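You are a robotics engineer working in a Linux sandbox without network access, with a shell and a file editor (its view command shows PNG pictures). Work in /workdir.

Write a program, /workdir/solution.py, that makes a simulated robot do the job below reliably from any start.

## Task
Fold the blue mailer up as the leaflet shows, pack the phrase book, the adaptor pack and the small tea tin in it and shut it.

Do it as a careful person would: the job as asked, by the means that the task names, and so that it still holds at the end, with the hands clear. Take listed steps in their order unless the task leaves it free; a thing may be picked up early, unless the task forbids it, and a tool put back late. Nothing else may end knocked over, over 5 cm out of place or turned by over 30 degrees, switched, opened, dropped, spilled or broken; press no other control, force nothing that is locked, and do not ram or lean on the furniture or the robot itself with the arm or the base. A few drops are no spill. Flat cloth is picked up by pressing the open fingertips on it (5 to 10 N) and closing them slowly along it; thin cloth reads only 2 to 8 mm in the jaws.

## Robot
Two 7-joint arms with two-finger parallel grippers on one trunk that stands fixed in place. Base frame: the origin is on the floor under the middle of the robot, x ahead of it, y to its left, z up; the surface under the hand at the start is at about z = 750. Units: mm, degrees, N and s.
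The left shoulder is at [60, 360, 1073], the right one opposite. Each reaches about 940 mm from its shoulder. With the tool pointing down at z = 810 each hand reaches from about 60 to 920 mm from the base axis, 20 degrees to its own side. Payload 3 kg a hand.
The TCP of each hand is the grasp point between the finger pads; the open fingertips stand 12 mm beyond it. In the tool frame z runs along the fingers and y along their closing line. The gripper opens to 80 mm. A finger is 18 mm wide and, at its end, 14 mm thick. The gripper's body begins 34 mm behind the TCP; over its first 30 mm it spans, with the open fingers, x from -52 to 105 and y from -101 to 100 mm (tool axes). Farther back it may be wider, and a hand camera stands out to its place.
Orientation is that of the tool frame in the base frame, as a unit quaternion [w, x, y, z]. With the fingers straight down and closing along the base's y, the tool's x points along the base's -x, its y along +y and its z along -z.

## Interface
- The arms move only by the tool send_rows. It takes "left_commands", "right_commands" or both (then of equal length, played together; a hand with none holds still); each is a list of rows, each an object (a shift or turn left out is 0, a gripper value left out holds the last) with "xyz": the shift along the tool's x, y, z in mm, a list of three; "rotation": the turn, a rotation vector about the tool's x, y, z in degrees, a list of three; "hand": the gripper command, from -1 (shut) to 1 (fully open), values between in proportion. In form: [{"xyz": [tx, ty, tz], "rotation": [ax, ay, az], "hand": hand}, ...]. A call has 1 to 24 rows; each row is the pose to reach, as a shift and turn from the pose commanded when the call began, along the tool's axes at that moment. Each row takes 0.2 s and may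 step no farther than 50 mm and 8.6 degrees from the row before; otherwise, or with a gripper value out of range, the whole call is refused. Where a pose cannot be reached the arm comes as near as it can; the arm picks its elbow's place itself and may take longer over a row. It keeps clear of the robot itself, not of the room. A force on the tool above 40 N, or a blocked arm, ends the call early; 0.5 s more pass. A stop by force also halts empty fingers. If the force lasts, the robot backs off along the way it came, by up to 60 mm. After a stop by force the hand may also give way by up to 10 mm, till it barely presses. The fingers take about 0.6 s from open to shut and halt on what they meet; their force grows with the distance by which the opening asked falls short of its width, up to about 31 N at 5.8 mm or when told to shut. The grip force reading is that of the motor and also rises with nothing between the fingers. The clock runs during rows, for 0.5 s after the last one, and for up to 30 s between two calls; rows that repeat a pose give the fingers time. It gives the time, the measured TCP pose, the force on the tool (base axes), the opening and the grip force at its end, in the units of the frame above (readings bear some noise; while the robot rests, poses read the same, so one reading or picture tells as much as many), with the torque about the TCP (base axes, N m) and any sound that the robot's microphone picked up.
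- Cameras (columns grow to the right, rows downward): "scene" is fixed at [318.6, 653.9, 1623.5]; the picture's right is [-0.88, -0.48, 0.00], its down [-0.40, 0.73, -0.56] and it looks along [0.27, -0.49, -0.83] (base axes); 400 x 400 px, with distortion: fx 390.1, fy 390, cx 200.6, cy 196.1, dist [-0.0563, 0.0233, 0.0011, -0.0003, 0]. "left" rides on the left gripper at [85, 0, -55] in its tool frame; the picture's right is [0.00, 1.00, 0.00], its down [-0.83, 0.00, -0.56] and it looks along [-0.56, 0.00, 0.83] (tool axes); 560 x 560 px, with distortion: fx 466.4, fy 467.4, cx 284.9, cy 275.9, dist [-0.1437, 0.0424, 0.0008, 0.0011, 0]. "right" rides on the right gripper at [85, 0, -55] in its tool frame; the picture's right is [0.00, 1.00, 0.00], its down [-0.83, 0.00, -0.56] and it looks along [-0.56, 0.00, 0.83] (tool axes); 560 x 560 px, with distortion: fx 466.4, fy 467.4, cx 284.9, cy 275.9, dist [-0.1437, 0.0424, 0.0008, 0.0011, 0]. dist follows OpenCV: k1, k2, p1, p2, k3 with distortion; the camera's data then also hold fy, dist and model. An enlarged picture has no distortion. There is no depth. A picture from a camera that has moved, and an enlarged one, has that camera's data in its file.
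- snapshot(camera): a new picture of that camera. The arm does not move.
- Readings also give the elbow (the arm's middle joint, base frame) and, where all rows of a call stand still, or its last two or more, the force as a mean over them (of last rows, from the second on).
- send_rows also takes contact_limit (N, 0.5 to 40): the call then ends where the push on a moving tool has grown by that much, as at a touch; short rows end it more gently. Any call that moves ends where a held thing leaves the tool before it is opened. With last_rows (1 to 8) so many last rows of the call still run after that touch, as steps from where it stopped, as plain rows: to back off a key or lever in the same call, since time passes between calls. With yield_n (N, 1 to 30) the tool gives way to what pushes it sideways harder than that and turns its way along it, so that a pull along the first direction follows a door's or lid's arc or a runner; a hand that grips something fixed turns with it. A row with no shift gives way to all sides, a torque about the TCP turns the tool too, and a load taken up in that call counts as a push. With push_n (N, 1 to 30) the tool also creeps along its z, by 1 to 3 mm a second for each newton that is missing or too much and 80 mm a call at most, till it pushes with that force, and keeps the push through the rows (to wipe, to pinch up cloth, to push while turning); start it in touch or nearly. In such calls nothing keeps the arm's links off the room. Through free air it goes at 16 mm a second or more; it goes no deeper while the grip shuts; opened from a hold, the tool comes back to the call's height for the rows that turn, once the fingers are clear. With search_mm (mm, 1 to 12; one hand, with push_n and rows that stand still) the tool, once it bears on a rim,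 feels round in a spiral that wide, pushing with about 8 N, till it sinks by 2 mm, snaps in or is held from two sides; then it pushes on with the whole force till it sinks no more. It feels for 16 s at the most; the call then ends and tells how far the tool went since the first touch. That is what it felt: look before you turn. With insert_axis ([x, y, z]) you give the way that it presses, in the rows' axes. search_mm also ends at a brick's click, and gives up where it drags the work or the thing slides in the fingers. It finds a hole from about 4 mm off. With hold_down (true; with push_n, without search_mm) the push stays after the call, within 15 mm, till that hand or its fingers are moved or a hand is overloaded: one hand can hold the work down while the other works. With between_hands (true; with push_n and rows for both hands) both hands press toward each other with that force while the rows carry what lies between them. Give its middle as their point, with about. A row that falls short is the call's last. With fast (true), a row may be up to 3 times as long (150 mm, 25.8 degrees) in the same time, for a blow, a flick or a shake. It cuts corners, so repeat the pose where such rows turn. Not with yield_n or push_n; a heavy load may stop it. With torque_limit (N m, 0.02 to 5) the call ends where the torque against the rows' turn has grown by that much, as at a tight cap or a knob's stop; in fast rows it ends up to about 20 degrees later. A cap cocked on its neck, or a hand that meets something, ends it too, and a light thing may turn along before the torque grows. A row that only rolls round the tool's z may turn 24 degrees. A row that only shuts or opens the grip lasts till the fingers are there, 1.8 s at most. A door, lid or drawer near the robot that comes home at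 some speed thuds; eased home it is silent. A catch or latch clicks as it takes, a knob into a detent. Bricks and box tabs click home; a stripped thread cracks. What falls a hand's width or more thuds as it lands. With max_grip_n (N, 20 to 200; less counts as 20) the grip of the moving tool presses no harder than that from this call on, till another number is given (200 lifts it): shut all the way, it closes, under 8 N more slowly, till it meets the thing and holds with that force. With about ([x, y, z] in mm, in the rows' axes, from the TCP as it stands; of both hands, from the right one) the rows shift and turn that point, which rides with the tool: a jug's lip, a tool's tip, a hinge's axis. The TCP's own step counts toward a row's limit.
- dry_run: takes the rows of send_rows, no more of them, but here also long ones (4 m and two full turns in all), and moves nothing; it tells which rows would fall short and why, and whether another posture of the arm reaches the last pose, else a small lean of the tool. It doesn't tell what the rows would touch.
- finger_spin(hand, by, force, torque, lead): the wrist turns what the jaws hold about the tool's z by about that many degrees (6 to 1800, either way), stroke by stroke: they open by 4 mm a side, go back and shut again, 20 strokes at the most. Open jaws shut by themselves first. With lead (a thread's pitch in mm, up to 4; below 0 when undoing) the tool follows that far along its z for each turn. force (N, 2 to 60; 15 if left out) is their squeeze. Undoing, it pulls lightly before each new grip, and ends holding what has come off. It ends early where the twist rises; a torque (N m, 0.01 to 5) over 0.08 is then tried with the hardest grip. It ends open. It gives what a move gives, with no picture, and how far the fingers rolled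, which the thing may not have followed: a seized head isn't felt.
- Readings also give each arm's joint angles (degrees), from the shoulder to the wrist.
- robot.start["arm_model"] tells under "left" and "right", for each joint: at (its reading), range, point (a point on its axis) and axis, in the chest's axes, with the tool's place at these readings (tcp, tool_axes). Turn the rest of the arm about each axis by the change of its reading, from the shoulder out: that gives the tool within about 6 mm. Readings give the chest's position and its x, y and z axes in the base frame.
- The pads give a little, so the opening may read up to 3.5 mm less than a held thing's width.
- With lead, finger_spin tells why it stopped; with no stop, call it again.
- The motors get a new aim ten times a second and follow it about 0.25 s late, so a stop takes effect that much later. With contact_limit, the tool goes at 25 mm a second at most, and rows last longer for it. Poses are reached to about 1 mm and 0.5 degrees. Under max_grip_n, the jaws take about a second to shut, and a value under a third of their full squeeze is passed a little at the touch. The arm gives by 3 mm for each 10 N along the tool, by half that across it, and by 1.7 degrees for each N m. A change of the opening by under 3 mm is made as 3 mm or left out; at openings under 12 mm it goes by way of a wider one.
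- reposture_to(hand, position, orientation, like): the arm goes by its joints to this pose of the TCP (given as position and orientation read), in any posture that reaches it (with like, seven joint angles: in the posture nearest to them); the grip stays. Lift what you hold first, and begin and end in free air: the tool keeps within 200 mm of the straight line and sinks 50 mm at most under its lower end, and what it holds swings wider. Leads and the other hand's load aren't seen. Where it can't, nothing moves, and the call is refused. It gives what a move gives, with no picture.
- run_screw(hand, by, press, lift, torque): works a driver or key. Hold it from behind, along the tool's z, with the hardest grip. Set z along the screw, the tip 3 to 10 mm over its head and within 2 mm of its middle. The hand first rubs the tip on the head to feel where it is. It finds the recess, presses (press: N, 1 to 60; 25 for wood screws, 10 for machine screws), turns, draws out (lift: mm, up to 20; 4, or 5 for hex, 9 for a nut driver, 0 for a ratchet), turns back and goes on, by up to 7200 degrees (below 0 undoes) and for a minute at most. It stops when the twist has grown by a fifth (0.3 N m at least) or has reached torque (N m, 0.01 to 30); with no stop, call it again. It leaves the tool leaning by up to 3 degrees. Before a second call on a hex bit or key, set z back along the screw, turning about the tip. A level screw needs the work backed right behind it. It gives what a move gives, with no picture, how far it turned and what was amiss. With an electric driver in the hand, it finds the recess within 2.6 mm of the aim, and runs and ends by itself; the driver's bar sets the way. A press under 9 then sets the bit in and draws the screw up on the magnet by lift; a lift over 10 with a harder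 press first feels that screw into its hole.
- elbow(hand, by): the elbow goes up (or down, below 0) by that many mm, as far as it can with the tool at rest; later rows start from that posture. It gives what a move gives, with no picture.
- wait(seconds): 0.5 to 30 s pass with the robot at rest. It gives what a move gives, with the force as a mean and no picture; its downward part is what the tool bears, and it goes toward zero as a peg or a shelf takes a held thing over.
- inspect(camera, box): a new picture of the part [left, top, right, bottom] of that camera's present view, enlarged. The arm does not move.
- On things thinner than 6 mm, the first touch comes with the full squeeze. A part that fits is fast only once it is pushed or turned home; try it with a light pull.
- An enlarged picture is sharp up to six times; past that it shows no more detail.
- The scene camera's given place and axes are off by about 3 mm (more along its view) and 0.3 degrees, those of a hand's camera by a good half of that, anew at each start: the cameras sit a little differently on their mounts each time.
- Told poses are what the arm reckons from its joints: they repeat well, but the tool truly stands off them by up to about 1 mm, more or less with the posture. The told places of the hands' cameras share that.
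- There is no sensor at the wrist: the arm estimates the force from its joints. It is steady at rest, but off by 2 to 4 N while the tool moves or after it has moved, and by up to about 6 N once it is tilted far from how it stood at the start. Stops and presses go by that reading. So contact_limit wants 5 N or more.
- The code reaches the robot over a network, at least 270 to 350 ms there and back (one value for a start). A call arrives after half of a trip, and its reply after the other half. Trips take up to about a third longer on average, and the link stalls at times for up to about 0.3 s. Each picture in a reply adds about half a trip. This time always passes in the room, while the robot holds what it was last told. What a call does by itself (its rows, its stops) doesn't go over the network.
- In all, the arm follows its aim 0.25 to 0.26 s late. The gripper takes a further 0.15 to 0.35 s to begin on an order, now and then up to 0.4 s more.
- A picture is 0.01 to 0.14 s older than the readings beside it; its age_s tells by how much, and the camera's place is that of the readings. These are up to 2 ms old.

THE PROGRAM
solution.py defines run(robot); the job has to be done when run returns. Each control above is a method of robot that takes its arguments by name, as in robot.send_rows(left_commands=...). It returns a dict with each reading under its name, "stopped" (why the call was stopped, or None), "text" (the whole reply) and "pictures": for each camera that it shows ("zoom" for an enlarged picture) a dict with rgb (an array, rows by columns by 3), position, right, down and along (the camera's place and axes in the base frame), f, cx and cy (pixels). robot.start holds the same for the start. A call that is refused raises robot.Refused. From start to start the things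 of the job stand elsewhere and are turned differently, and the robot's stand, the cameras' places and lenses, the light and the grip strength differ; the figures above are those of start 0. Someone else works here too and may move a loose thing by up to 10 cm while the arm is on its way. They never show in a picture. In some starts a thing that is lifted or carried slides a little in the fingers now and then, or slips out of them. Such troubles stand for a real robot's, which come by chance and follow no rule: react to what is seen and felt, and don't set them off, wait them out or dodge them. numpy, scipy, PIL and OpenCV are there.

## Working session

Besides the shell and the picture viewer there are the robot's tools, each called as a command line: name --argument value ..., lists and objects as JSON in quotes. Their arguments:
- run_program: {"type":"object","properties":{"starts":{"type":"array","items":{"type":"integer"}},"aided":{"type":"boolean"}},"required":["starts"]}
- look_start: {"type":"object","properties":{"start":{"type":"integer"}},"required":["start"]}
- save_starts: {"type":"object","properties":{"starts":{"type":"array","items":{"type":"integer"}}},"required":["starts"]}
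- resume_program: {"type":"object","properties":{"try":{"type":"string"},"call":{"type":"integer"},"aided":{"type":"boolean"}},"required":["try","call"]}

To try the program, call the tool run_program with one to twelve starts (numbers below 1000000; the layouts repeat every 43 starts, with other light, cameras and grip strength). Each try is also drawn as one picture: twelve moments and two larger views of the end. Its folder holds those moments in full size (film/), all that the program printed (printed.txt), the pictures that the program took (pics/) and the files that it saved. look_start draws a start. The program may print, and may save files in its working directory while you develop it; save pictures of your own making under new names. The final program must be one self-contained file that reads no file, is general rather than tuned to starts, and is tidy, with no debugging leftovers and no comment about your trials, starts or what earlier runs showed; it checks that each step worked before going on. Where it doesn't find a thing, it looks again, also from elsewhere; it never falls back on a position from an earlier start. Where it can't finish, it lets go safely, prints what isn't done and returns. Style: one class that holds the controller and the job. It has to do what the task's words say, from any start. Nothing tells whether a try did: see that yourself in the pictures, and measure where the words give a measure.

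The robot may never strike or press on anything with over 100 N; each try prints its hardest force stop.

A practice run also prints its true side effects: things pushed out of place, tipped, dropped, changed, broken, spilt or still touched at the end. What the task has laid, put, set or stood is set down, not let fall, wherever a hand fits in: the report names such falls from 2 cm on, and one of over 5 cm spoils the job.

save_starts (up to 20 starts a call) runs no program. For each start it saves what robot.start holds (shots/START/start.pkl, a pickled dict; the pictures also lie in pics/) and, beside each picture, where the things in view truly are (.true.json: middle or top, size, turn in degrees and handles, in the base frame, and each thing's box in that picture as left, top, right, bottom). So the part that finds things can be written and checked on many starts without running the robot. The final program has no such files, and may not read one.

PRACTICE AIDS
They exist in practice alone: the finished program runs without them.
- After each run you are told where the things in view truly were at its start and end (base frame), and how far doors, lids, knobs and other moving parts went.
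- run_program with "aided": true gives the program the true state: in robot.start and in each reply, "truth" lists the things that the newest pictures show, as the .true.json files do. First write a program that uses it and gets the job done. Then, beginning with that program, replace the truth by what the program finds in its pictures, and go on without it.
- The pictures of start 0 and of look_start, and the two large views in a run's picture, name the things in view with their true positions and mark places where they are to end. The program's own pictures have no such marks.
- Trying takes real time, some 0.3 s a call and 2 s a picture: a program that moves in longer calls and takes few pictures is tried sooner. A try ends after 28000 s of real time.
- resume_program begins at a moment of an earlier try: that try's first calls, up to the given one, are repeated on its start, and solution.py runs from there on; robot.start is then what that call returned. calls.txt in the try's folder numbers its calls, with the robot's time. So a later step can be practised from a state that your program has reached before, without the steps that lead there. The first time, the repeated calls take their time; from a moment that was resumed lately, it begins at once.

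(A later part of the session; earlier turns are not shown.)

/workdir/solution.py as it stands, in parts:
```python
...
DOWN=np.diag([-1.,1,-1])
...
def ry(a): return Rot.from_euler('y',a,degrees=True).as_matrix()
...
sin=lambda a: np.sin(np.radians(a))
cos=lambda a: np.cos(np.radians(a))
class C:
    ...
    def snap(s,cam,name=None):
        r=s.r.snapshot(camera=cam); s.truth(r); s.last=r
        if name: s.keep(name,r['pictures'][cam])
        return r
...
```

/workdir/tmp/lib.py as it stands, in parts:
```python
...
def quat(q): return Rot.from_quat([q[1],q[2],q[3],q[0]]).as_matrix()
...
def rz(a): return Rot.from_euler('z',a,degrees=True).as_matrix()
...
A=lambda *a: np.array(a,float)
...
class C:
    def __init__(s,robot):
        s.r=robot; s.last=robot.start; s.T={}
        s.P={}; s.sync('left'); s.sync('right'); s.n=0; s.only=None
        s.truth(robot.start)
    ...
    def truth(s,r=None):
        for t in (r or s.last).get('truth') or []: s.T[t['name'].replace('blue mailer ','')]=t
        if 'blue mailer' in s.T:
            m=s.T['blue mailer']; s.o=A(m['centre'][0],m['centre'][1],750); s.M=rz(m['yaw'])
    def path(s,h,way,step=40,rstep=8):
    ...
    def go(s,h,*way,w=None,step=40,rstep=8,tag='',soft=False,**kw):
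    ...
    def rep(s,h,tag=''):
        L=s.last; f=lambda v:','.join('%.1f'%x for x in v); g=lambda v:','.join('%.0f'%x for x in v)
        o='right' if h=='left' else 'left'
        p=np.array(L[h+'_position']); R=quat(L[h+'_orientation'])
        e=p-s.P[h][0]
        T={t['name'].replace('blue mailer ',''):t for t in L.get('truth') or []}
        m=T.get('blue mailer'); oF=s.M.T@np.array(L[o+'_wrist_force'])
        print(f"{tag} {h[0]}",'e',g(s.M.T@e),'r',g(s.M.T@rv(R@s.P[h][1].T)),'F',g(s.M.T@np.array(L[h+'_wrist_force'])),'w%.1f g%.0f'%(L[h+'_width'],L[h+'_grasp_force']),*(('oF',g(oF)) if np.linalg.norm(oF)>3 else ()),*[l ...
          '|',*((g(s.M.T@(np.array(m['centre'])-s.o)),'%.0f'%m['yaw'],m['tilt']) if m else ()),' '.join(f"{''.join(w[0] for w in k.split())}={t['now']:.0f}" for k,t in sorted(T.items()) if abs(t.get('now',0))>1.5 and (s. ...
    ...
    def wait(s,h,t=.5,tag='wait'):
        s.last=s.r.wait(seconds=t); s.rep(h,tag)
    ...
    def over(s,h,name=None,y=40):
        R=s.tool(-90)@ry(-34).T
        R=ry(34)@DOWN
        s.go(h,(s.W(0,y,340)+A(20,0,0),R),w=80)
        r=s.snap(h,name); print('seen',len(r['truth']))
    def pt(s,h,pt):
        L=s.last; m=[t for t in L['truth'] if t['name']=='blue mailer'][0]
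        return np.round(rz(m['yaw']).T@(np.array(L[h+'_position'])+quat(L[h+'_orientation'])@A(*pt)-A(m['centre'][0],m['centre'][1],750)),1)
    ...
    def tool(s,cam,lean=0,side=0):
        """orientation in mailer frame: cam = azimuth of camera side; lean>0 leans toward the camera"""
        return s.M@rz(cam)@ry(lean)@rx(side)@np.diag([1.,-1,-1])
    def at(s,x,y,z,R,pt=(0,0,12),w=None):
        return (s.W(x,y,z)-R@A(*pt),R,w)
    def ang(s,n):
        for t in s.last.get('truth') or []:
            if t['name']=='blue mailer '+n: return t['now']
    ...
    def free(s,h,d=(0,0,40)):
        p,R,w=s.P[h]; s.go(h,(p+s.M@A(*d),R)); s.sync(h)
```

```bash
cd /workdir; cat tmp/vis.py tmp/kin.py tmp/lay.py; python3 tmp/lay.py; ls runs/004_start19 runs/004_start19/pics runs/003_start19 runs/003_start19/pics; python3 - <<'E'
import json
d=json.load(open('shots/18/pics/000_left.true.json'))
for t in d['things']: print(t)
E
```

```text
import numpy as np, cv2, pickle, json
from PIL import Image
def project(pic,P):
    P=np.asarray(P,float); d=P-np.asarray(pic['position'])
    z=d@np.asarray(pic['along']); x=d@np.asarray(pic['right'])/z; y=d@np.asarray(pic['down'])/z
    k=pic.get('dist')
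    if k is not None:
        r2=x*x+y*y; f=1+k[0]*r2+k[1]*r2*r2+k[4]*r2**3
        x,y=x*f+2*k[2]*x*y+k[3]*(r2+2*x*x), y*f+k[2]*(r2+2*y*y)+2*k[3]*x*y
    return np.stack([pic['f']*x+pic['cx'],pic.get('fy',pic['f'])*y+pic['cy']],-1)
def ortho(pic,c,yaw,xr,yr,s,z=753):
    a=np.radians(yaw); ex=np.array([np.cos(a),np.sin(a),0]); ey=np.array([-np.sin(a),np.cos(a),0])
    X,Y=np.meshgrid(np.arange(xr[0],xr[1],1/s),np.arange(yr[1],yr[0],-1/s))
    P=np.array([c[0],c[1],z])+X[...,None]*ex+Y[...,None]*ey
    uv=project(pic,P).astype(np.float32)
    return cv2.remap(pic['rgb'],uv[...,0],uv[...,1],cv2.INTER_CUBIC), (uv[...,0]>=0)&(uv[...,1]>=0)&(uv[...,0]<pic['rgb'].shape[1]-1)&(uv[...,1]<pic['rgb'].shape[0]-1)
import numpy as np, pickle
from scipy.spatial.transform import Rotation as Rot
def rot(ax,a):
    K=np.array([[0,-ax[2],ax[1]],[ax[2],0,-ax[0]],[-ax[1],ax[0],0]]); return np.eye(3)+np.sin(a)*K+(1-np.cos(a))*K@K
class Arm:
    def __init__(s,start,h):
        m=start['arm_model'][h]; s.q0=np.radians(m['at']); s.lim=np.radians(m['range'])
        C=np.array(start['chest axes']).T; o=np.array(start['chest position'])
        s.pt=np.array(m['point'])@C.T+o; s.ax=np.array(m['axis'])@C.T; s.ax/=np.linalg.norm(s.ax,axis=1)[:,None]
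        s.tcp=C@np.array(m['tcp'])+o; s.R=C@np.array(m['tool_axes']).T
    def fk(s,q):
        R=np.eye(3); t=np.zeros(3); P=[];Z=[]
        for i in range(7):
            p=R@s.pt[i]+t; z=R@s.ax[i]; P.append(p); Z.append(z)
            r=rot(z,q[i]-s.q0[i]); R=r@R; t=r@(t-p)+p
        return R@s.tcp+t,R@s.R,np.array(P),np.array(Z)
    def ik(s,p,R,q,it=60,rest=None):
        q=q.copy()
        for _ in range(it):
            t,Q,P,Z=s.fk(q); e=np.r_[(p-t)/300,Rot.from_matrix(R@Q.T).as_rotvec()]
            J=np.r_[np.cross(Z,t-P).T/300,Z.T]; Ji=J.T@np.linalg.inv(J@J.T+1e-3*np.eye(6))
            mid=s.lim.mean(1); half=(s.lim[:,1]-s.lim[:,0])/2; u=(q-mid)/half
            d=Ji@e+(np.eye(7)-Ji@J)@(-.1*u**7)
            d*=min(1,.3/max(abs(d).max(),1e-9)); q=np.clip(q+d,s.lim[:,0],s.lim[:,1])
            if np.linalg.norm(e)<1e-3: break
        return q,np.linalg.norm(e)*300
import json,pickle,sys,os
seen=False
for i in sorted(int(x) for x in os.listdir('shots')):
    T={}
    for c in ['scene','left','right']:
        f=f'shots/{i}/pics/000_{c}.true.json'
        if os.path.exists(f):
            for t in json.load(open(f))['things']: T[t['name']]=t
    s=pickle.load(open(f'shots/{i}/start.pkl','rb'))
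    def g(n):
        t=T.get(n)
        return (*(int(x) for x in t['centre']),int(t['yaw'])) if t else None
    print(i,'M',g('blue mailer'),T['blue mailer']['size'][:2],'tray',g('gift tray'),'leaf',g('leaflet'), [int(x) for x in s['left_position']],[int(x) for x in s['right_position']],s['chest position'][2])
    if i==10:
        TT=T
for t in TT.values(): 
    t.pop('box',None); print(t)
0 M (520, 200, 751, -53) [186.0, 113.0] tray (520, -258, 754, -176) leaf None [561, 243, 1083] [464, -248, 999] 1073.0
1 M (365, 106, 751, -79) [186.0, 113.0] tray (524, -219, 754, -62) leaf (835, 245, 883, -85) [581, 206, 1041] [553, -329, 1049] 1073.1
2 M (560, 148, 751, -39) [186.0, 113.0] tray (514, -193, 754, -107) leaf None [601, 271, 1000] [486, -187, 997] 1072.8
3 M (530, 103, 751, -24) [186.0, 113.0] tray None leaf None [616, 203, 1021] [483, -319, 1092] 1073.1
4 M (571, 254, 751, -128) [186.0, 113.0] tray None leaf None [559, 204, 1025] [470, -233, 1049] 1072.9
5 M (385, 141, 751, -94) [186.0, 113.0] tray (599, -236, 754, -16) leaf (814, 247, 883, -89) [681, 155, 1001] [544, -316, 1026] 1073.0
6 M (654, 105, 751, -45) [186.0, 113.0] tray None leaf None [631, 238, 992] [462, -289, 1087] 1073.0
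7 M (548, 37, 751, -94) [186.0, 113.0] tray (724, -261, 754, 72) leaf None [558, 108, 1003] [592, -318, 990] 1073.2
8 M (566, 33, 751, -47) [186.0, 113.0] tray None leaf None [567, 118, 1071] [470, -395, 1080] 1073.0
9 M (545, 54, 751, -33) [186.0, 113.0] tray (620, -290, 754, 14) leaf None [601, 151, 1088] [510, -322, 1027] 1073.2
10 M (569, 49, 751, -118) [186.0, 113.0] tray None leaf None [576, 167, 1001] [590, -353, 1089] 1073.0
11 M (445, 70, 751, -114) [186.0, 113.0] tray (579, -291, 754, 111) leaf None [535, 114, 1062] [417, -352, 1052] 1072.9
12 M (433, 8, 751, -74) [186.0, 113.0] tray (531, -263, 754, 115) leaf (803, 187, 883, -86) [683, 47, 993] [573, -378, 1068] 1072.9
13 M (545, 197, 751, -113) [186.0, 113.0] tray (630, -216, 754, -137) leaf None [509, 257, 1010] [481, -256, 1005] 1073.0
14 M (523, 108, 751, -104) [186.0, 113.0] tray None leaf None [543, 174, 1020] [495, -277, 1062] 1072.8
15 M (526, 52, 751, -105) [186.0, 113.0] tray (560, -332, 754, -29) leaf None [526, 111, 1039] [485, -436, 1052] 1073.2
16 M (471, 97, 751, -70) [186.0, 113.0] tray None leaf None [558, 127, 992] [477, -395, 1041] 1072.9
17 M (466, 78, 751, -118) [186.0, 113.0] tray (526, -271, 754, -113) leaf None [520, 117, 1052] [551, -380, 1030] 1073.2
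18 M (481, 73, 751, 8) [186.0, 113.0] tray (473, -245, 754, 156) leaf (818, 230, 883, -90) [542, 155, 1069] [496, -305, 1048] 1072.9
19 M (539, 175, 751, -90) [186.0, 113.0] tray (686, -212, 754, 157) leaf None [526, 256, 1027] [506, -277, 985] 1072.9
20 M (605, 35, 751, -94) [186.0, 113.0] tray None leaf None [560, 153, 1015] [483, -381, 1046] 1072.9
21 M (513, 224, 751, -90) [186.0, 113.0] tray None leaf None [471, 217, 1017] [534, -217, 1068] 1073.1
22 M (477, 178, 751, -99) [186.0, 113.0] tray (647, -258, 754, 126) leaf None [554, 149, 1075] [577, -280, 1004] 1073.2
23 M (563, 147, 751, -130) [186.0, 113.0] tray (584, -214, 754, -113) leaf None [563, 190, 1052] [510, -252, 1086] 1073.0
24 M (499, 140, 751, -80) [186.0, 113.0] tray (574, -240, 754, 40) leaf None [614, 143, 1020] [568, -314, 1043] 1073.2
25 M (461, 116, 751, 27) [186.0, 113.0] tray (514, -265, 754, 56) leaf (787, 275, 883, -76) [606, 177, 1081] [523, -371, 1054] 1073.0
26 M (393, 110, 751, -45) [186.0, 113.0] tray (455, -278, 754, -109) leaf (824, 248, 883, -85) [648, 114, 1080] [472, -388, 1022] 1073.2
27 M (538, -7, 751, -91) [186.0, 113.0] tray (589, -308, 754, 118) leaf None [574, 104, 1069] [449, -342, 1003] 1073.0
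28 M (576, 127, 751, -60) [186.0, 113.0] tray None leaf None [593, 170, 1022] [597, -337, 1068] 1073.2
29 M (554, 68, 751, -111) [186.0, 113.0] tray (590, -289, 754, 15) leaf None [558, 168, 1052] [507, -281, 985] 1072.9
{'name': 'blue mailer', 'centre': [569.0, 49.0, 751.0], 'size': [186.0, 113.0, 3.0], 'yaw': -118.0, 'tilt': 0, 'foot_top_z': [750.0, 753.0]}
{'name': 'phrase book', 'centre': [694.0, -226.0, 762.0], 'size': [52.0, 78.0, 16.0], 'yaw': -66.0, 'tilt': 0, 'foot_top_z': [754.0, 770.0]}
{'name': 'blue mailer inside', 'top': [572.0, 47.0, 753.0], 'size': [142.0, 86.0], 'yaw': -118.0}
{'name': 'adaptor pack', 'centre': [604.0, -260.0, 763.0], 'size': [40.0, 62.0, 18.0], 'yaw': -73.0, 'tilt': 0, 'foot_top_z': [754.0, 772.0]}
{'name': 'small tea tin', 'centre': [527.0, -290.0, 762.0], 'size': [48.0, 48.0, 17.0], 'yaw': -69.0, 'tilt': 0, 'foot_top_z': [754.0, 771.0]}
{'name': 'blue mailer left front ear', 'centre': [549.0, 190.0, 751.0], 'handles': [[562.0, 206.0, 751.0]], 'moves': 'turns', 'axis': [0.88, -0.48, 0.0], 'pivot': [536.0, 169.0, 751.0], 'now': -0.0, 'shut_open': [90.0, 0.0]}
{'name': 'blue mailer left outer wall', 'centre': [627.0, 157.0, 751.0], 'moves': 'turns', 'axis': [0.88, -0.48, 0.0], 'pivot': [613.0, 131.0, 751.0], 'now': -0.0, 'shut_open': [90.0, 0.0]}
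{'name': 'blue mailer left wall top', 'centre': [642.0, 186.0, 751.0], 'moves': 'turns', 'axis': [0.88, -0.48, 0.0], 'pivot': [641.0, 182.0, 751.0], 'now': 0.0, 'shut_open': [90.0, 0.0]}
{'name': 'blue mailer left inner wall', 'centre': [657.0, 214.0, 751.0], 'handles': [[667.0, 232.0, 751.0]], 'moves': 'turns', 'axis': [0.88, -0.48, 0.0], 'pivot': [644.0, 188.0, 751.0], 'now': 0.0, 'shut_open': [90.0, 0.0]}
{'name': 'blue mailer front wall', 'centre': [494.0, 90.0, 751.0], 'moves': 'turns', 'axis': [0.48, 0.88, 0.0], 'pivot': [519.0, 76.0, 751.0], 'now': 0.0, 'shut_open': [90.0, 0.0]}
{'name': 'blue mailer left back ear', 'centre': [697.0, 110.0, 751.0], 'handles': [[703.0, 129.0, 751.0]], 'moves': 'turns', 'axis': [0.88, -0.48, 0.0], 'pivot': [687.0, 87.0, 751.0], 'now': 0.0, 'shut_open': [90.0, 0.0]}
{'name': 'blue mailer back wall', 'centre': [644.0, 9.0, 751.0], 'moves': 'turns', 'axis': [-0.48, -0.88, 0.0], 'pivot': [618.0, 23.0, 751.0], 'now': -0.0, 'shut_open': [90.0, 0.0]}
{'name': 'blue mailer left lid wing', 'centre': [768.0, 59.0, 751.0], 'handles': [[787.0, 71.0, 751.0]], 'moves': 'turns', 'axis': [0.88, -0.48, 0.0], 'pivot': [755.0, 42.0, 751.0], 'now': 0.0, 'shut_open': [90.0, 0.0]}
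{'name': 'blue mailer right front ear', 'centre': [440.0, -12.0, 751.0], 'handles': [[434.0, -31.0, 751.0]], 'moves': 'turns', 'axis': [-0.88, 0.48, 0.0], 'pivot': [450.0, 11.0, 751.0], 'now': -0.0, 'shut_open': [90.0, 0.0]}
{'name': 'blue mailer right outer wall', 'centre': [510.0, -58.0, 751.0], 'moves': 'turns', 'axis': [-0.88, 0.48, 0.0], 'pivot': [524.0, -33.0, 751.0], 'now': -0.0, 'shut_open': [90.0, 0.0]}
{'name': 'blue mailer lid', 'centre': [718.0, -31.0, 751.0], 'moves': 'turns', 'axis': [-0.48, -0.88, 0.0], 'pivot': [669.0, -5.0, 751.0], 'now': -0.0, 'shut_open': [90.0, 0.0]}
runs/003_start19:
calls.txt
film
film.png
leaf.pkl
leaf.png
leaf2.pkl
leaf2.png
leafz0.pkl
leafz0.png
leafz1.pkl
leafz1.png
leafz2.pkl
leafz2.png
leafz3.pkl
leafz3.png
pics
printed.txt
solution.py
top.pkl
top.png
topz0.pkl
topz0.png
topz1.pkl
topz1.png
topz2.pkl
topz2.png
topz3.pkl
topz3.png

runs/003_start19/pics:
000_left.json
000_left.png
000_right.json
000_right.png
000_scene.json
000_scene.png
002_left.json
002_left.png
006_left.json
006_left.png
007_zoom.json
007_zoom.png
008_zoom.json
008_zoom.png
009_zoom.json
009_zoom.png
010_zoom.json
010_zoom.png
013_left.json
013_left.png
014_zoom.json
014_zoom.png
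015_zoom.json
015_zoom.png
016_zoom.json
016_zoom.png
017_zoom.json
017_zoom.png

runs/004_start19:
calls.txt
film
film.png
h0.pkl
h0.png
h0z.pkl
h0z.png
h1.pkl
h1.png
h1z.pkl
h1z.png
h2.pkl
h2.png
pics
printed.txt
s01_a.png
solution.py

runs/004_start19/pics:
000_left.json
000_left.png
000_right.json
000_right.png
000_scene.json
000_scene.png
004_left.json
004_left.png
005_zoom.json
005_zoom.png
007_left.json
007_left.png
009_zoom.json
009_zoom.png
011_left.json
011_left.png
012_scene.json
012_scene.png
{'name': 'blue mailer', 'centre': [481.0, 73.0, 751.0], 'size': [186.0, 113.0, 3.0], 'yaw': 8.0, 'tilt': 0, 'foot_top_z': [750.0, 753.0], 'box': [74, -22, 270, 152]}
{'name': 'phrase book', 'centre': [441.0, -316.0, 762.0], 'size': [52.0, 78.0, 16.0], 'yaw': 159.0, 'tilt': 0, 'foot_top_z': [754.0, 770.0]}
{'name': 'blue mailer inside', 'top': [480.0, 77.0, 753.0], 'size': [142.0, 86.0], 'yaw': 8.0}
{'name': 'adaptor pack', 'centre': [480.0, -229.0, 763.0], 'size': [40.0, 62.0, 18.0], 'yaw': 152.0, 'tilt': 0, 'foot_top_z': [754.0, 772.0]}
{'name': 'small tea tin', 'centre': [514.0, -154.0, 762.0], 'size': [48.0, 48.0, 17.0], 'yaw': 156.0, 'tilt': 0, 'foot_top_z': [754.0, 771.0]}
{'name': 'gift tray', 'centre': [473.0, -245.0, 754.0], 'size': [130.0, 280.0, 9.0], 'yaw': 156.0, 'tilt': 0, 'foot_top_z': [750.0, 759.0]}
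{'name': 'blue mailer right back ear', 'centre': [583.0, 173.0, 751.0], 'handles': [[602.0, 172.0, 751.0]], 'moves': 'turns', 'axis': [0.14, -0.99, 0.0], 'pivot': [558.0, 171.0, 751.0], 'now': 0.0, 'shut_open': [90.0, 0.0], 'box': [272, 113, 339, 184]}
{'name': 'blue mailer back wall', 'centre': [469.0, 158.0, 751.0], 'moves': 'turns', 'axis': [0.99, 0.14, 0.0], 'pivot': [473.0, 129.0, 751.0], 'now': -0.0, 'shut_open': [90.0, 0.0], 'box': [241, -22, 342, 125]}
{'name': 'blue mailer right outer wall', 'centre': [602.0, 90.0, 751.0], 'moves': 'turns', 'axis': [0.14, -0.99, 0.0], 'pivot': [573.0, 86.0, 751.0], 'now': -0.0, 'shut_open': [90.0, 0.0], 'box': [132, 128, 281, 214]}
{'name': 'blue mailer right lid wing', 'centre': [559.0, 256.0, 751.0], 'handles': [[577.0, 271.0, 751.0]], 'moves': 'turns', 'axis': [0.14, -0.99, 0.0], 'pivot': [538.0, 251.0, 751.0], 'now': 0.0, 'shut_open': [90.0, 0.0], 'box': [344, 83, 474, 157]}
{'name': 'blue mailer right wall top', 'centre': [634.0, 95.0, 751.0], 'moves': 'turns', 'axis': [0.14, -0.99, 0.0], 'pivot': [631.0, 95.0, 751.0], 'now': 0.0, 'shut_open': [90.0, 0.0], 'box': [157, 195, 278, 219]}
{'name': 'blue mailer lid', 'centre': [457.0, 241.0, 751.0], 'moves': 'turns', 'axis': [0.99, 0.14, 0.0], 'pivot': [465.0, 186.0, 751.0], 'now': -0.0, 'shut_open': [90.0, 0.0], 'box': [327, -22, 490, 108]}
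{'name': 'blue mailer right inner wall', 'centre': [666.0, 100.0, 751.0], 'handles': [[686.0, 103.0, 751.0]], 'moves': 'turns', 'axis': [0.14, -0.99, 0.0], 'pivot': [637.0, 96.0, 751.0], 'now': 0.0, 'shut_open': [90.0, 0.0], 'box': [158, 202, 284, 271]}
{'name': 'blue mailer right front ear', 'centre': [607.0, 6.0, 751.0], 'handles': [[626.0, 13.0, 751.0]], 'moves': 'turns', 'axis': [0.14, -0.99, 0.0], 'pivot': [582.0, 0.0, 751.0], 'now': -0.0, 'shut_open': [90.0, 0.0], 'box': [68, 146, 147, 211]}
{'name': 'blue mailer front wall', 'centre': [493.0, -12.0, 751.0], 'moves': 'turns', 'axis': [-0.99, -0.14, 0.0], 'pivot': [489.0, 17.0, 751.0], 'now': 0.0, 'shut_open': [90.0, 0.0], 'box': [-5, -18, 138, 162]}
{'name': 'leaflet', 'centre': [818.0, 230.0, 883.0], 'size': [420.0, 193.0, 265.0], 'yaw': -90.0, 'tilt': 0, 'foot_top_z': [750.0, 1015.0], 'box': [106, 288, 584, 570]}
```

View /workdir/runs/003_start19/leaf2.png

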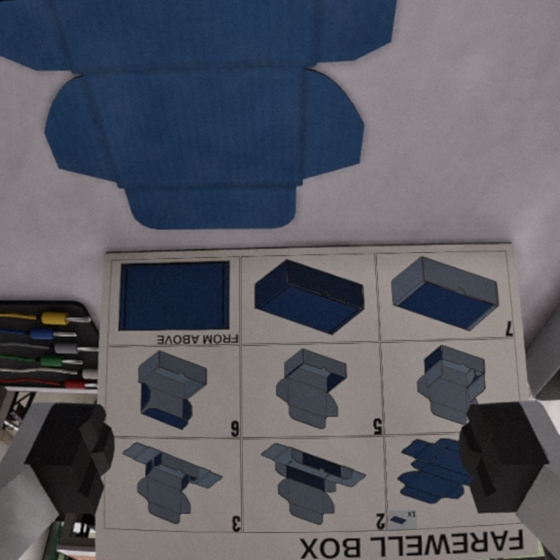

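View /workdir/runs/003_start19/top.png

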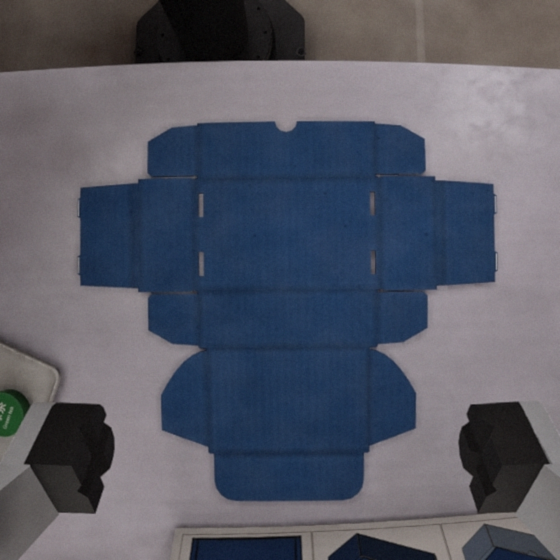

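View /workdir/runs/032_start18/film.png

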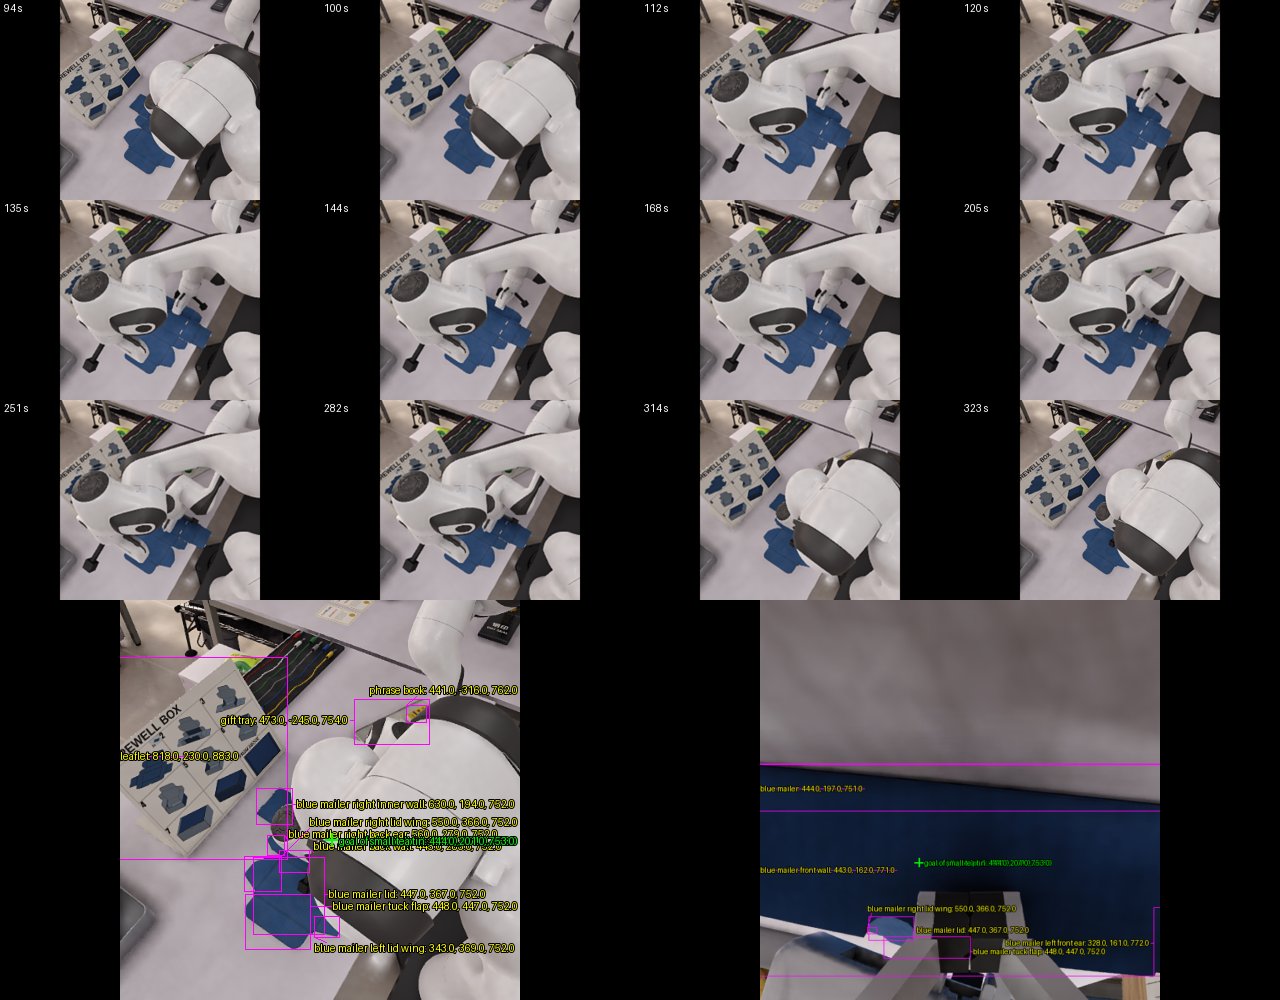

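```bash
cd /workdir; cat > tmp/geo.py <<'E'
import numpy as np, cv2
from scipy.spatial.transform import Rotation as Rot
T=2.9
def mir(P): return [(-x,y) for x,y in P][::-1]
def sym(P): return P+mir(P)
PAN={'floor':(None,None,None,sym([(93,-56.5),(93,56.5)])),
 'fw':('floor',(0,-56.5),(-1,0),sym([(90,-113.5),(90,-56.5)])),
 'bw':('floor',(0,56.5),(1,0),sym([(90,56.5),(90,115.5)])),
 'l':('bw',(0,115.5),(1,0),sym([(83,115.5),(83,225)])),
 'tf':('l',(0,225),(1,0),sym([(77.5,225),(77.5,258),(75,268),(68,275),(58,278)]))}
for s,n in ((1,'r'),(-1,'l')):
    m=lambda P:[(s*x,y) for x,y in P]
    ax=(0,-s)
    ear=[(90,59),(138.5,59),(142.5,63),(142.5,97),(118,110),(90,110)]
    PAN[n+'fe']=('fw',(s*90,0),ax,m([(x,-y) for x,y in ear]))
    PAN[n+'be']=('bw',(s*90,0),ax,m(ear))
    PAN[n+'ow']=('floor',(s*93,0),ax,m([(93,-56.5),(152,-56.5),(152,56.5),(93,56.5)]))
    PAN[n+'wt']=(n+'ow',(s*152,0),ax,m([(152,-55),(159,-55),(159,55),(152,55)]))
    PAN[n+'iw']=(n+'wt',(s*159,0),ax,m([(159,-53.5),(215,-50.5),(215,50.5),(159,53.5)]))
    PAN[n+'lw']=('l',(s*82,0),ax,m([(82,119),(100,125),(110,134),(131.5,164),(131.5,201),(82,219)]))
def frames(q):
    F={'floor':(np.eye(3),np.zeros(3))}
    for n,(par,hp,ax,_) in PAN.items():
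        if par is None: continue
        r=Rot.from_rotvec(np.radians(q.get(n,0))*np.array([*ax,0.])).as_matrix(); h=np.array([*hp,T/2])
        R,t=F[par]; F[n]=(R@r,R@(h-r@h)+t)
    return F
def polys(q):
    F=frames(q)
    return {n:np.c_[np.array(PAN[n][3],float),np.full(len(PAN[n][3]),T/2)]@F[n][0].T+F[n][1] for n in PAN}
SAMP={}
for n,v in PAN.items():
    P=np.array(v[3],np.float32); g=np.stack(np.meshgrid(np.arange(P[:,0].min(),P[:,0].max(),4),np.arange(P[:,1].min(),P[:,1].max(),4)),-1).reshape(-1,2)
    g=g[[cv2.pointPolygonTest(P,(float(x),float(y)),False)>0 for x,y in g]]
    e=np.concatenate([np.linspace(a,b,int(np.linalg.norm(a-b)/1.5)+2) for a,b in zip(P,np.roll(P,1,0))])
    g=np.r_[g,e]; SAMP[n]=np.c_[g,np.full(len(g),T/2)]
def boxes(w):
    B={'body':((-19,-101,-110),(19,101,-34)),'block':((-52,-17,-80),(-19,17,-45)),'cam':((70,-17,-80),(108,17,-48)),'wrist':((-42,-42,-260),(42,42,-110))}
    for s,n in ((1,'+'),(-1,'-')):
        for nm,t,z0,z1 in (('tip',14.5,-6,12),('mid',20,-14,-6),('up',25,-34,-14)):
            a,b=sorted((s*w/2,s*(w/2+t))); B[nm+n]=((-9,a,z0),(9,b,z1))
    return {k:(np.array(a,float),np.array(b,float)) for k,(a,b) in B.items()}
def sd(P,a,b):
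    d=np.maximum(a-P,P-b); return np.linalg.norm(np.maximum(d,0),axis=1)+np.minimum(d.max(1),0)
def corners(a,b): return np.array([[(a,b)[i>>k&1][k] for k in range(3)] for i in range(8)])
def surf(a,b,n=7):
    g=np.stack(np.meshgrid(*[np.linspace(a[k],b[k],max(2,int((b[k]-a[k])/n))) for k in range(3)]),-1).reshape(-1,3)
    return g[((g==a)|(g==b)).any(1)]
def clear(q,hands,lim=12):
    """hands: list of (p,R,w) in the mailer frame; returns {(hand,part,other):distance} under lim"""
    F=frames(q); out={}
    for i,(p,R,w) in enumerate(hands):
        B=boxes(w)
        for n in PAN:
            P=(SAMP[n]@F[n][0].T+F[n][1]-p)@R
            for k,(a,b) in B.items():
                d=sd(P,a,b).min()-T/2
                if d<lim: out[i,k,n]=d
        for k,(a,b) in B.items():
            d=(corners(a,b)@R.T+p)[:,2].min()
            if d<lim: out[i,k,'table']=d
        if i==0 and len(hands)>1:
            p2,R2,w2=hands[1]
            for k2,(a2,b2) in boxes(w2).items():
                P=(surf(a2,b2)@R2.T+p2-p)@R
                for k,(a,b) in B.items():
                    d=sd(P,a,b).min()
                    if d<lim: out[i,k,'o.'+k2]=d
    return out
def worst(states,lim=10):
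    W={}
    for j,(q,hands) in enumerate(states):
        for k,d in clear(q,hands,lim).items():
            if k not in W or d<W[k][0]: W[k]=(d,j)
    return ' '.join(f'{k[0]}{k[1]}/{k[2]}:{d:.0f}@{j}' for k,(d,j) in sorted(W.items()))
def draw(q,hands,az=-60,el=25,S=400,sc=.9,c=(0,20,80)):
    a,e=np.radians([az,el]); v=np.array([np.cos(a)*np.cos(e),np.sin(a)*np.cos(e),np.sin(e)]); r=np.cross([0,0,1],v); r/=np.linalg.norm(r); u=np.cross(v,r)
    faces=[(P,(200,120,60) if n[-1] not in 'e' else (90,170,200)) for n,P in polys(q).items()]
    for i,(p,R,w) in enumerate(hands):
        for k,(a_,b_) in boxes(w).items():
            C=corners(a_,b_)@R.T+p
            for f in ((0,1,3,2),(4,5,7,6),(0,1,5,4),(2,3,7,6),(0,2,6,4),(1,3,7,5)): faces.append((C[list(f)],((120,200,120),(130,130,230))[i]))
    im=np.full((S,S,3),255,np.uint8); zb=np.full((S,S),-1e9); Y,X=np.mgrid[:S,:S]
    for P,col in faces:
        P=P-np.array(c); uv=np.c_[P@r*sc+S/2,S/2-P@u*sc]; d=P@v
        n=np.cross(P[1]-P[0],P[2]-P[0]); n/=np.linalg.norm(n)+1e-9
        m=np.zeros((S,S),np.uint8); pts=[np.round(uv*8).astype(np.int32)]; cv2.fillPoly(m,pts,1,shift=3); cv2.polylines(m,pts,True,2,1,shift=3)
        k=np.linalg.lstsq(np.c_[uv,np.ones(len(uv))],d,rcond=None)[0]; z=np.clip(k[0]*X+k[1]*Y+k[2],d.min(),d.max())+(m==2)*.7
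        ok=(m>0)&(z>zb); zb[ok]=z[ok]; im[ok]=np.array(col)*(.6+.4*abs(n@np.array([.3,-.4,.86]))); im[ok&(m==2)]=0
    return im
E
cat runs/026_start18/calls.txt | head -12; cat runs/026_start18/solution.py | sed -n '/^def run/,$p'
```

```text
1 1.7 s send_rows
2 2.0 s snapshot
3 6.0 s send_rows
4 7.7 s send_rows
5 11.7 s send_rows
6 12.8 s send_rows
7 14.7 s send_rows
8 16.0 s send_rows
9 17.6 s send_rows
10 21.0 s send_rows
11 22.6 s send_rows
12 24.0 s wait
def run(robot):
    c=C(robot); h='right'; g='left'
    c.over(g,'o1')
    c.drag(g,420,220,0)
    X=-25
    def show(t):
        L=c.last
        print(t,'B',c.pt(h,F)[1:],'F',np.round(c.M.T@L[h+'_wrist_force'],1),'H',c.pt(g,(0,0,12))[1:],np.round(c.M.T@L[g+'_wrist_force']),'fw',c.ang('front wall'))
    Rl=c.tool(180,0,1.5); F=(0,54.5,12)
    for d,N,one in ((6,20,1),(6,11,0),(9,24,1)):
        c.truth(); Rh=c.tool(90,22,10*one); w=0 if one else 80; hx=X*one
        c.go(g,c.at(hx,-10,60,Rh),c.at(hx,-10,20,Rh),w=w); c.go(g,c.at(hx,-10,9,Rh),step=6)
        c.go(g,c.at(hx,-10,6+one-N/2.1,Rh),step=3); c.truth()
        c.go(h,c.at(X,-122,80,Rl,F),c.at(X,-122,15,Rl,F),w=80)
        c.go(h,c.at(X,-120,.6,Rl,F),step=4); c.wait(h,tag=''); show('free')
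        c.go(h,c.at(X,-114+d,.6,Rl,F),step=3,soft=True); show('push')
        def arc(a,r=57.5-d): return c.at(X,-56.5-r*cos(a),.6+r*sin(a)+min(a/10,1)*1.5,Rl,F)
        a0=0
        for a in (6,12,18,24,32,40,50,60):
            c.go(h,*[arc(b) for b in np.linspace(a0,a,4)[1:]],arc(a),arc(a),soft=True); show('a%d'%a); a0=a
            if c.ang('front wall')<1: break
        ok=c.ang('front wall')>30
        p,R,w=c.P[h]; c.go(h,(p+c.M@A(0,-12,12),R),step=4); c.go(h,(p+c.M@A(0,-60,60),R),tag='off')
        if ok: break
        c.go(g,c.at(hx,-10,30,Rh))
    else: return
    c.go(g,c.at(0,-10,60,Rh),c.at(0,150,200,Rh))
    X=-35
    for top in (70,90,105,120,130):
        c.truth(); a=c.ang('front wall')
        def wall(a,r=38,w=None): return c.at(X,-56.5-r*cos(a),1.4+r*sin(a),c.tool(180,0,a-90),w=w)
        a=max(a,64)
        c.go(h,wall(a,85),w=60); c.go(h,wall(a),step=15)
        c.grip(h,0,'pinch',max_grip_n=20)
        c.go(h,*[wall(b) for b in np.linspace(a,top,10)],wall(top),wall(top),tag='to%d'%top)
        c.grip(h,60,n=3)
        c.go(h,wall(top,85),tag='out')
    c.wait(h,20)
    c.snap('scene','end')
```

```bash
cd /workdir; python3 - <<'E'
s=open('tmp/lib.py').read()
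s=s.replace("s.n=0; s.only=None","s.n=0; s.only=None; s.log=[]")
s=s.replace("""        print(f"{tag} {h[0]}",""","""        if m:
            Mm=rz(m['yaw']); om=A(m['centre'][0],m['centre'][1],750)
            s.log.append((tag,{''.join(w[0] for w in k.split()):t['now'] for k,t in T.items() if 'now' in t},[(Mm.T@(np.array(L[k+'_position'])-om),Mm.T@quat(L[k+'_orientation']),L[k+'_width']) for k in ('left','right')])); pickle.dump(s.log,open('log.pkl','wb'))
        print(f"{tag} {h[0]}",""")
s=s.replace("""print('seen',len(r['truth']))""","""print('joints seen',sum('now' in t for t in r['truth']))""")
s+='''    def hold(s,h,x,y,R,z=-2.5,top=80):
        s.go(h,s.at(x,y,top,R),s.at(x,y,20,R),w=0); s.go(h,s.at(x,y,9,R),s.at(x,y,5,R),s.at(x,y,2,R),s.at(x,y,z,R),step=6,tag='hold')
'''
open('tmp/lib.py','w').write(s)
E
cat > tmp/sh.py <<'E'
import sys,glob,pickle; sys.path.insert(0,'/workdir/tmp')
from geo import *
run=glob.glob(f'/workdir/runs/{int(sys.argv[1]):03d}_*')[0]; L=pickle.load(open(run+'/log.pkl','rb'))
args=[a for a in sys.argv[2:] if '=' not in a]; kw={a.split('=')[0]:eval(a.split('=')[1]) for a in sys.argv[2:] if '=' in a}
ims=[]
for j,(tag,q,H) in enumerate(L):
    if not args: print(j,tag,worst([(q,H)],kw.get('lim',4)).replace('@0',''))
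    elif tag in args or str(j) in args:
        print(j,tag,worst([(q,H)],6).replace('@0','')); im=draw(q,H,**kw); cv2.putText(im,tag,(5,15),0,.5,0); ims.append(im)
if ims: cv2.imwrite('/workdir/tmp/o.png',np.hstack(ims))
E
cat > tmp/e.py <<'E'
def run(robot):
    c=C(robot); h='left'; g='right'
    c.free(h); c.over(h,'o1',y=60); print(c.o,c.T['blue mailer']['yaw'])
    Rl=c.tool(180,0,-1.5); F=(0,-14.5,12)
    c.go(h,c.at(0,288,80,Rl,F),c.at(0,288,15,Rl,F),w=0)
    c.go(h,c.at(0,288,-3,Rl,F),step=4,tag='touch'); print(c.pt(h,F))
    c.go(h,c.at(0,288,.6,Rl,F),step=4); print(c.pt(h,F))
    c.hold(g,0,-22,c.tool(-90,22,10)); c.truth()
    d=5
    c.go(h,c.at(0,278-d,.6,Rl,F),step=3,tag='push'); print(c.pt(h,F))
    def arc(a):
        r=221.5-np.interp(a,(30,80),(d,15)); return c.at(0,56.5+r*cos(a),.6+r*sin(a),Rl,F)
    a0=0
    for a in (3,8,20,40,60,90,105,115,125):
        c.go(h,*[arc(b) for b in np.linspace(a0,a,int((a-a0)/4)+3)[1:]],tag='a%d'%a); a0=a
        if c.ang('back wall')<1 and a>5: return
    c.wait(h,6)
    c.go(h,*[arc(b) for b in np.linspace(125,50,16)],tag='rel'); c.wait(h,3)
E
cat > tmp/mk.sh <<'E'
cd /workdir; cat tmp/lib.py tmp/e.py > solution.py
E
sh tmp/mk.sh
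```

```text
(no output)
```

resume_program --try "026_start18" --call 6 --aided true

```text
start 18: the program ran to its end; ended at 39 s after 13 calls; force stops 0; side effects: gift box is still touched; picture: runs/033_start18/film.png
truly, at the start (base frame, mm): blue mailer middle [481.0, 73.0, 751.0], turned 8.0 degrees; phrase book middle [441.0, -316.0, 762.0], turned 159.0 degrees; blue mailer inside top [480.0, 77.0, 753.0], turned 8.0 degrees; adaptor pack middle [480.0, -229.0, 763.0], turned 152.0 degrees; small tea tin middle [514.0, -154.0, 762.0], turned 156.0 degrees; gift tray middle [473.0, -245.0, 754.0], turned 156.0 degrees; blue mailer right back ear middle [583.0, 173.0, 751.0], turned to 0.0 degrees (shut 90.0, open 0.0); blue mailer back wall middle [469.0, 158.0, 751.0], turned to -0.0 degrees (shut 90.0, open 0.0); blue mailer right outer wall middle [602.0, 90.0, 751.0], turned to -0.0 degrees (shut 90.0, open 0.0); blue mailer right lid wing middle [559.0, 256.0, 751.0], turned to 0.0 degrees (shut 90.0, open 0.0); blue mailer right wall top middle [634.0, 95.0, 751.0], turned to 0.0 degrees (shut 90.0, open 0.0); blue mailer lid middle [457.0, 241.0, 751.0], turned to -0.0 degrees (shut 90.0, open 0.0); blue mailer right inner wall middle [666.0, 100.0, 751.0], turned to 0.0 degrees (shut 90.0, open 0.0); blue mailer right front ear middle [607.0, 6.0, 751.0], turned to -0.0 degrees (shut 90.0, open 0.0); blue mailer front wall middle [493.0, -12.0, 751.0], turned to 0.0 degrees (shut 90.0, open 0.0); leaflet middle [818.0, 230.0, 883.0], turned -90.0 degrees
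truly, at the end (base frame, mm): blue mailer middle [439.0, 191.0, 751.0], turned 0.0 degrees; phrase book middle [441.0, -316.0, 762.0], turned 159.0 degrees; blue mailer inside top [439.0, 195.0, 753.0], turned 0.0 degrees; adaptor pack middle [480.0, -229.0, 763.0], turned 152.0 degrees; small tea tin middle [514.0, -154.0, 762.0], turned 156.0 degrees; blue mailer front wall middle [438.0, 106.0, 752.0], turned to 0.0 degrees (shut 90.0, open 0.0); blue mailer back wall middle [439.0, 277.0, 751.0], turned to -0.0 degrees (shut 90.0, open 0.0); blue mailer left outer wall middle [316.0, 192.0, 752.0], turned to 0.0 degrees (shut 90.0, open 0.0); blue mailer left front ear middle [323.0, 108.0, 752.0], turned to 0.0 degrees (shut 90.0, open 0.0); blue mailer right outer wall middle [561.0, 190.0, 752.0], turned to 0.0 degrees (shut 90.0, open 0.0); blue mailer right front ear middle [553.0, 106.0, 752.0], turned to 0.0 degrees (shut 90.0, open 0.0); blue mailer tuck flap middle [441.0, 441.0, 752.0], turned to 0.4 degrees (shut 90.0, open 0.0); blue mailer left wall top middle [284.0, 192.0, 752.0], turned to -0.0 degrees (shut 90.0, open 0.0); blue mailer left back ear middle [324.0, 276.0, 752.0], turned to 0.0 degrees (shut 90.0, open 0.0); blue mailer right wall top middle [594.0, 190.0, 752.0], turned to 0.0 degrees (shut 90.0, open 0.0); blue mailer right back ear middle [554.0, 275.0, 752.0], turned to 0.0 degrees (shut 90.0, open 0.0)
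truly, parts that move: blue mailer right back ear turns from 90 (shut) to 0 (open) degrees: 0 at the start, 0 to 0 on the way, 0 at the end; blue mailer back wall turns from 90 (shut) to 0 (open) degrees: -0 at the start, -0 to 10.8 on the way, -0 at the end; blue mailer right outer wall turns from 90 (shut) to 0 (open) degrees: -0 at the start, -0 to -0 on the way, 0 at the end; blue mailer right lid wing turns from 90 (shut) to 0 (open) degrees: 0 at the start, 0 to 0 on the way, 0 at the end; blue mailer right wall top turns from 90 (shut) to 0 (open) degrees: 0 at the start, 0 to 0 on the way, 0 at the end; blue mailer lid turns from 90 (shut) to 0 (open) degrees: -0 at the start, -0 to 11.1 on the way, 11.1 at the end; blue mailer right inner wall turns from 90 (shut) to 0 (open) degrees: 0 at the start, 0 to 0 on the way, 0 at the end; blue mailer right front ear turns from 90 (shut) to 0 (open) degrees: -0 at the start, -0 to -0 on the way, 0 at the end
joints seen 10
[438. 191. 750.] 0.0
touch l e 0,0,3 r 0,-0,-0 F -4,1,11 w0.0 g23 | 0,0,2 0 0 
[  0.4 288.3   0.4]
[  0.4 288.3   0.5]
hold r e -0,0,9 r 0,-0,0 F 0,-6,16 w0.0 g25 | 0,0,1 0 0 
push l e 0,2,0 r 0,-0,-0 F -3,4,0 w0.0 g24 oF -0,-6,16 | 0,0,1 0 0 
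[  0.3 274.8   0.7]
a3 l e 0,2,0 r 0,-0,-0 F -0,4,-1 w0.0 g23 oF 0,-6,16 | 1,0,1 0 0 bw=2 l=2
a8 l e 0,2,0 r 0,-0,0 F -1,4,0 w0.0 g23 oF 1,-5,15 | 1,0,1 0 0 bw=4 l=5
a20 l e 0,1,0 r 0,-0,-0 F 1,2,1 w0.0 g23 oF 1,-5,16 | 1,0,1 0 0 bw=11 l=11 tf=4
a40 l e 1,0,0 r -0,0,0 F 0,-2,2 w0.0 g24 oF 0,-6,17 | 1,0,1 0 0
```

```bash
cd /workdir
cat > tmp/e.py <<'E'
def run(robot):
    c=C(robot); h='left'; g='right'
    c.free(h); c.go(h,(c.W(0,90,360),rz(0)@ry(34)@DOWN),w=0); c.snap(h); c.go(h,(c.W(0,130,360),rz(90)@ry(34)@DOWN)); c.snap(h); print(sum('now' in t for t in c.last['truth']))
    Rl=c.tool(180,0,-1.5); F=(0,-14.5,12)
    c.go(h,c.at(0,288,80,Rl,F),c.at(0,288,15,Rl,F),w=0)
    c.go(h,c.at(0,288,.6,Rl,F),step=4)
    c.hold(g,0,-22,c.tool(-90,22,10),z=-5); c.truth()
    d=5
    c.go(h,c.at(0,278-d,.6,Rl,F),step=3,tag='push')
    def arc(l):
        b=min(l*.5,4); t=l*.37
        v=59*A(cos(b),sin(b))+109.5*A(cos(b+l),sin(b+l))+53*A(cos(b+l+t),sin(b+l+t)); v*=1-d/np.linalg.norm(v)
        return c.at(0,56.5+v[0],.6+v[1],Rl,F)
    a0=0
    for a in (5,15,25,35):
        c.go(h,*[arc(b) for b in np.linspace(a0,a,6)[1:]],tag='l%d'%a); a0=a
        if c.ang('lid')<1 and a>5: return
    c.wait(h,2); c.wait(h,2)
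    p,R,w=c.P[h]; c.go(h,*[arc(b) for b in (30,25,20,15)],c.at(0,310,50,Rl,F),tag='off'); c.wait(h,2); c.wait(h,5)
E
sh tmp/mk.sh
```

```text
(no output)
```

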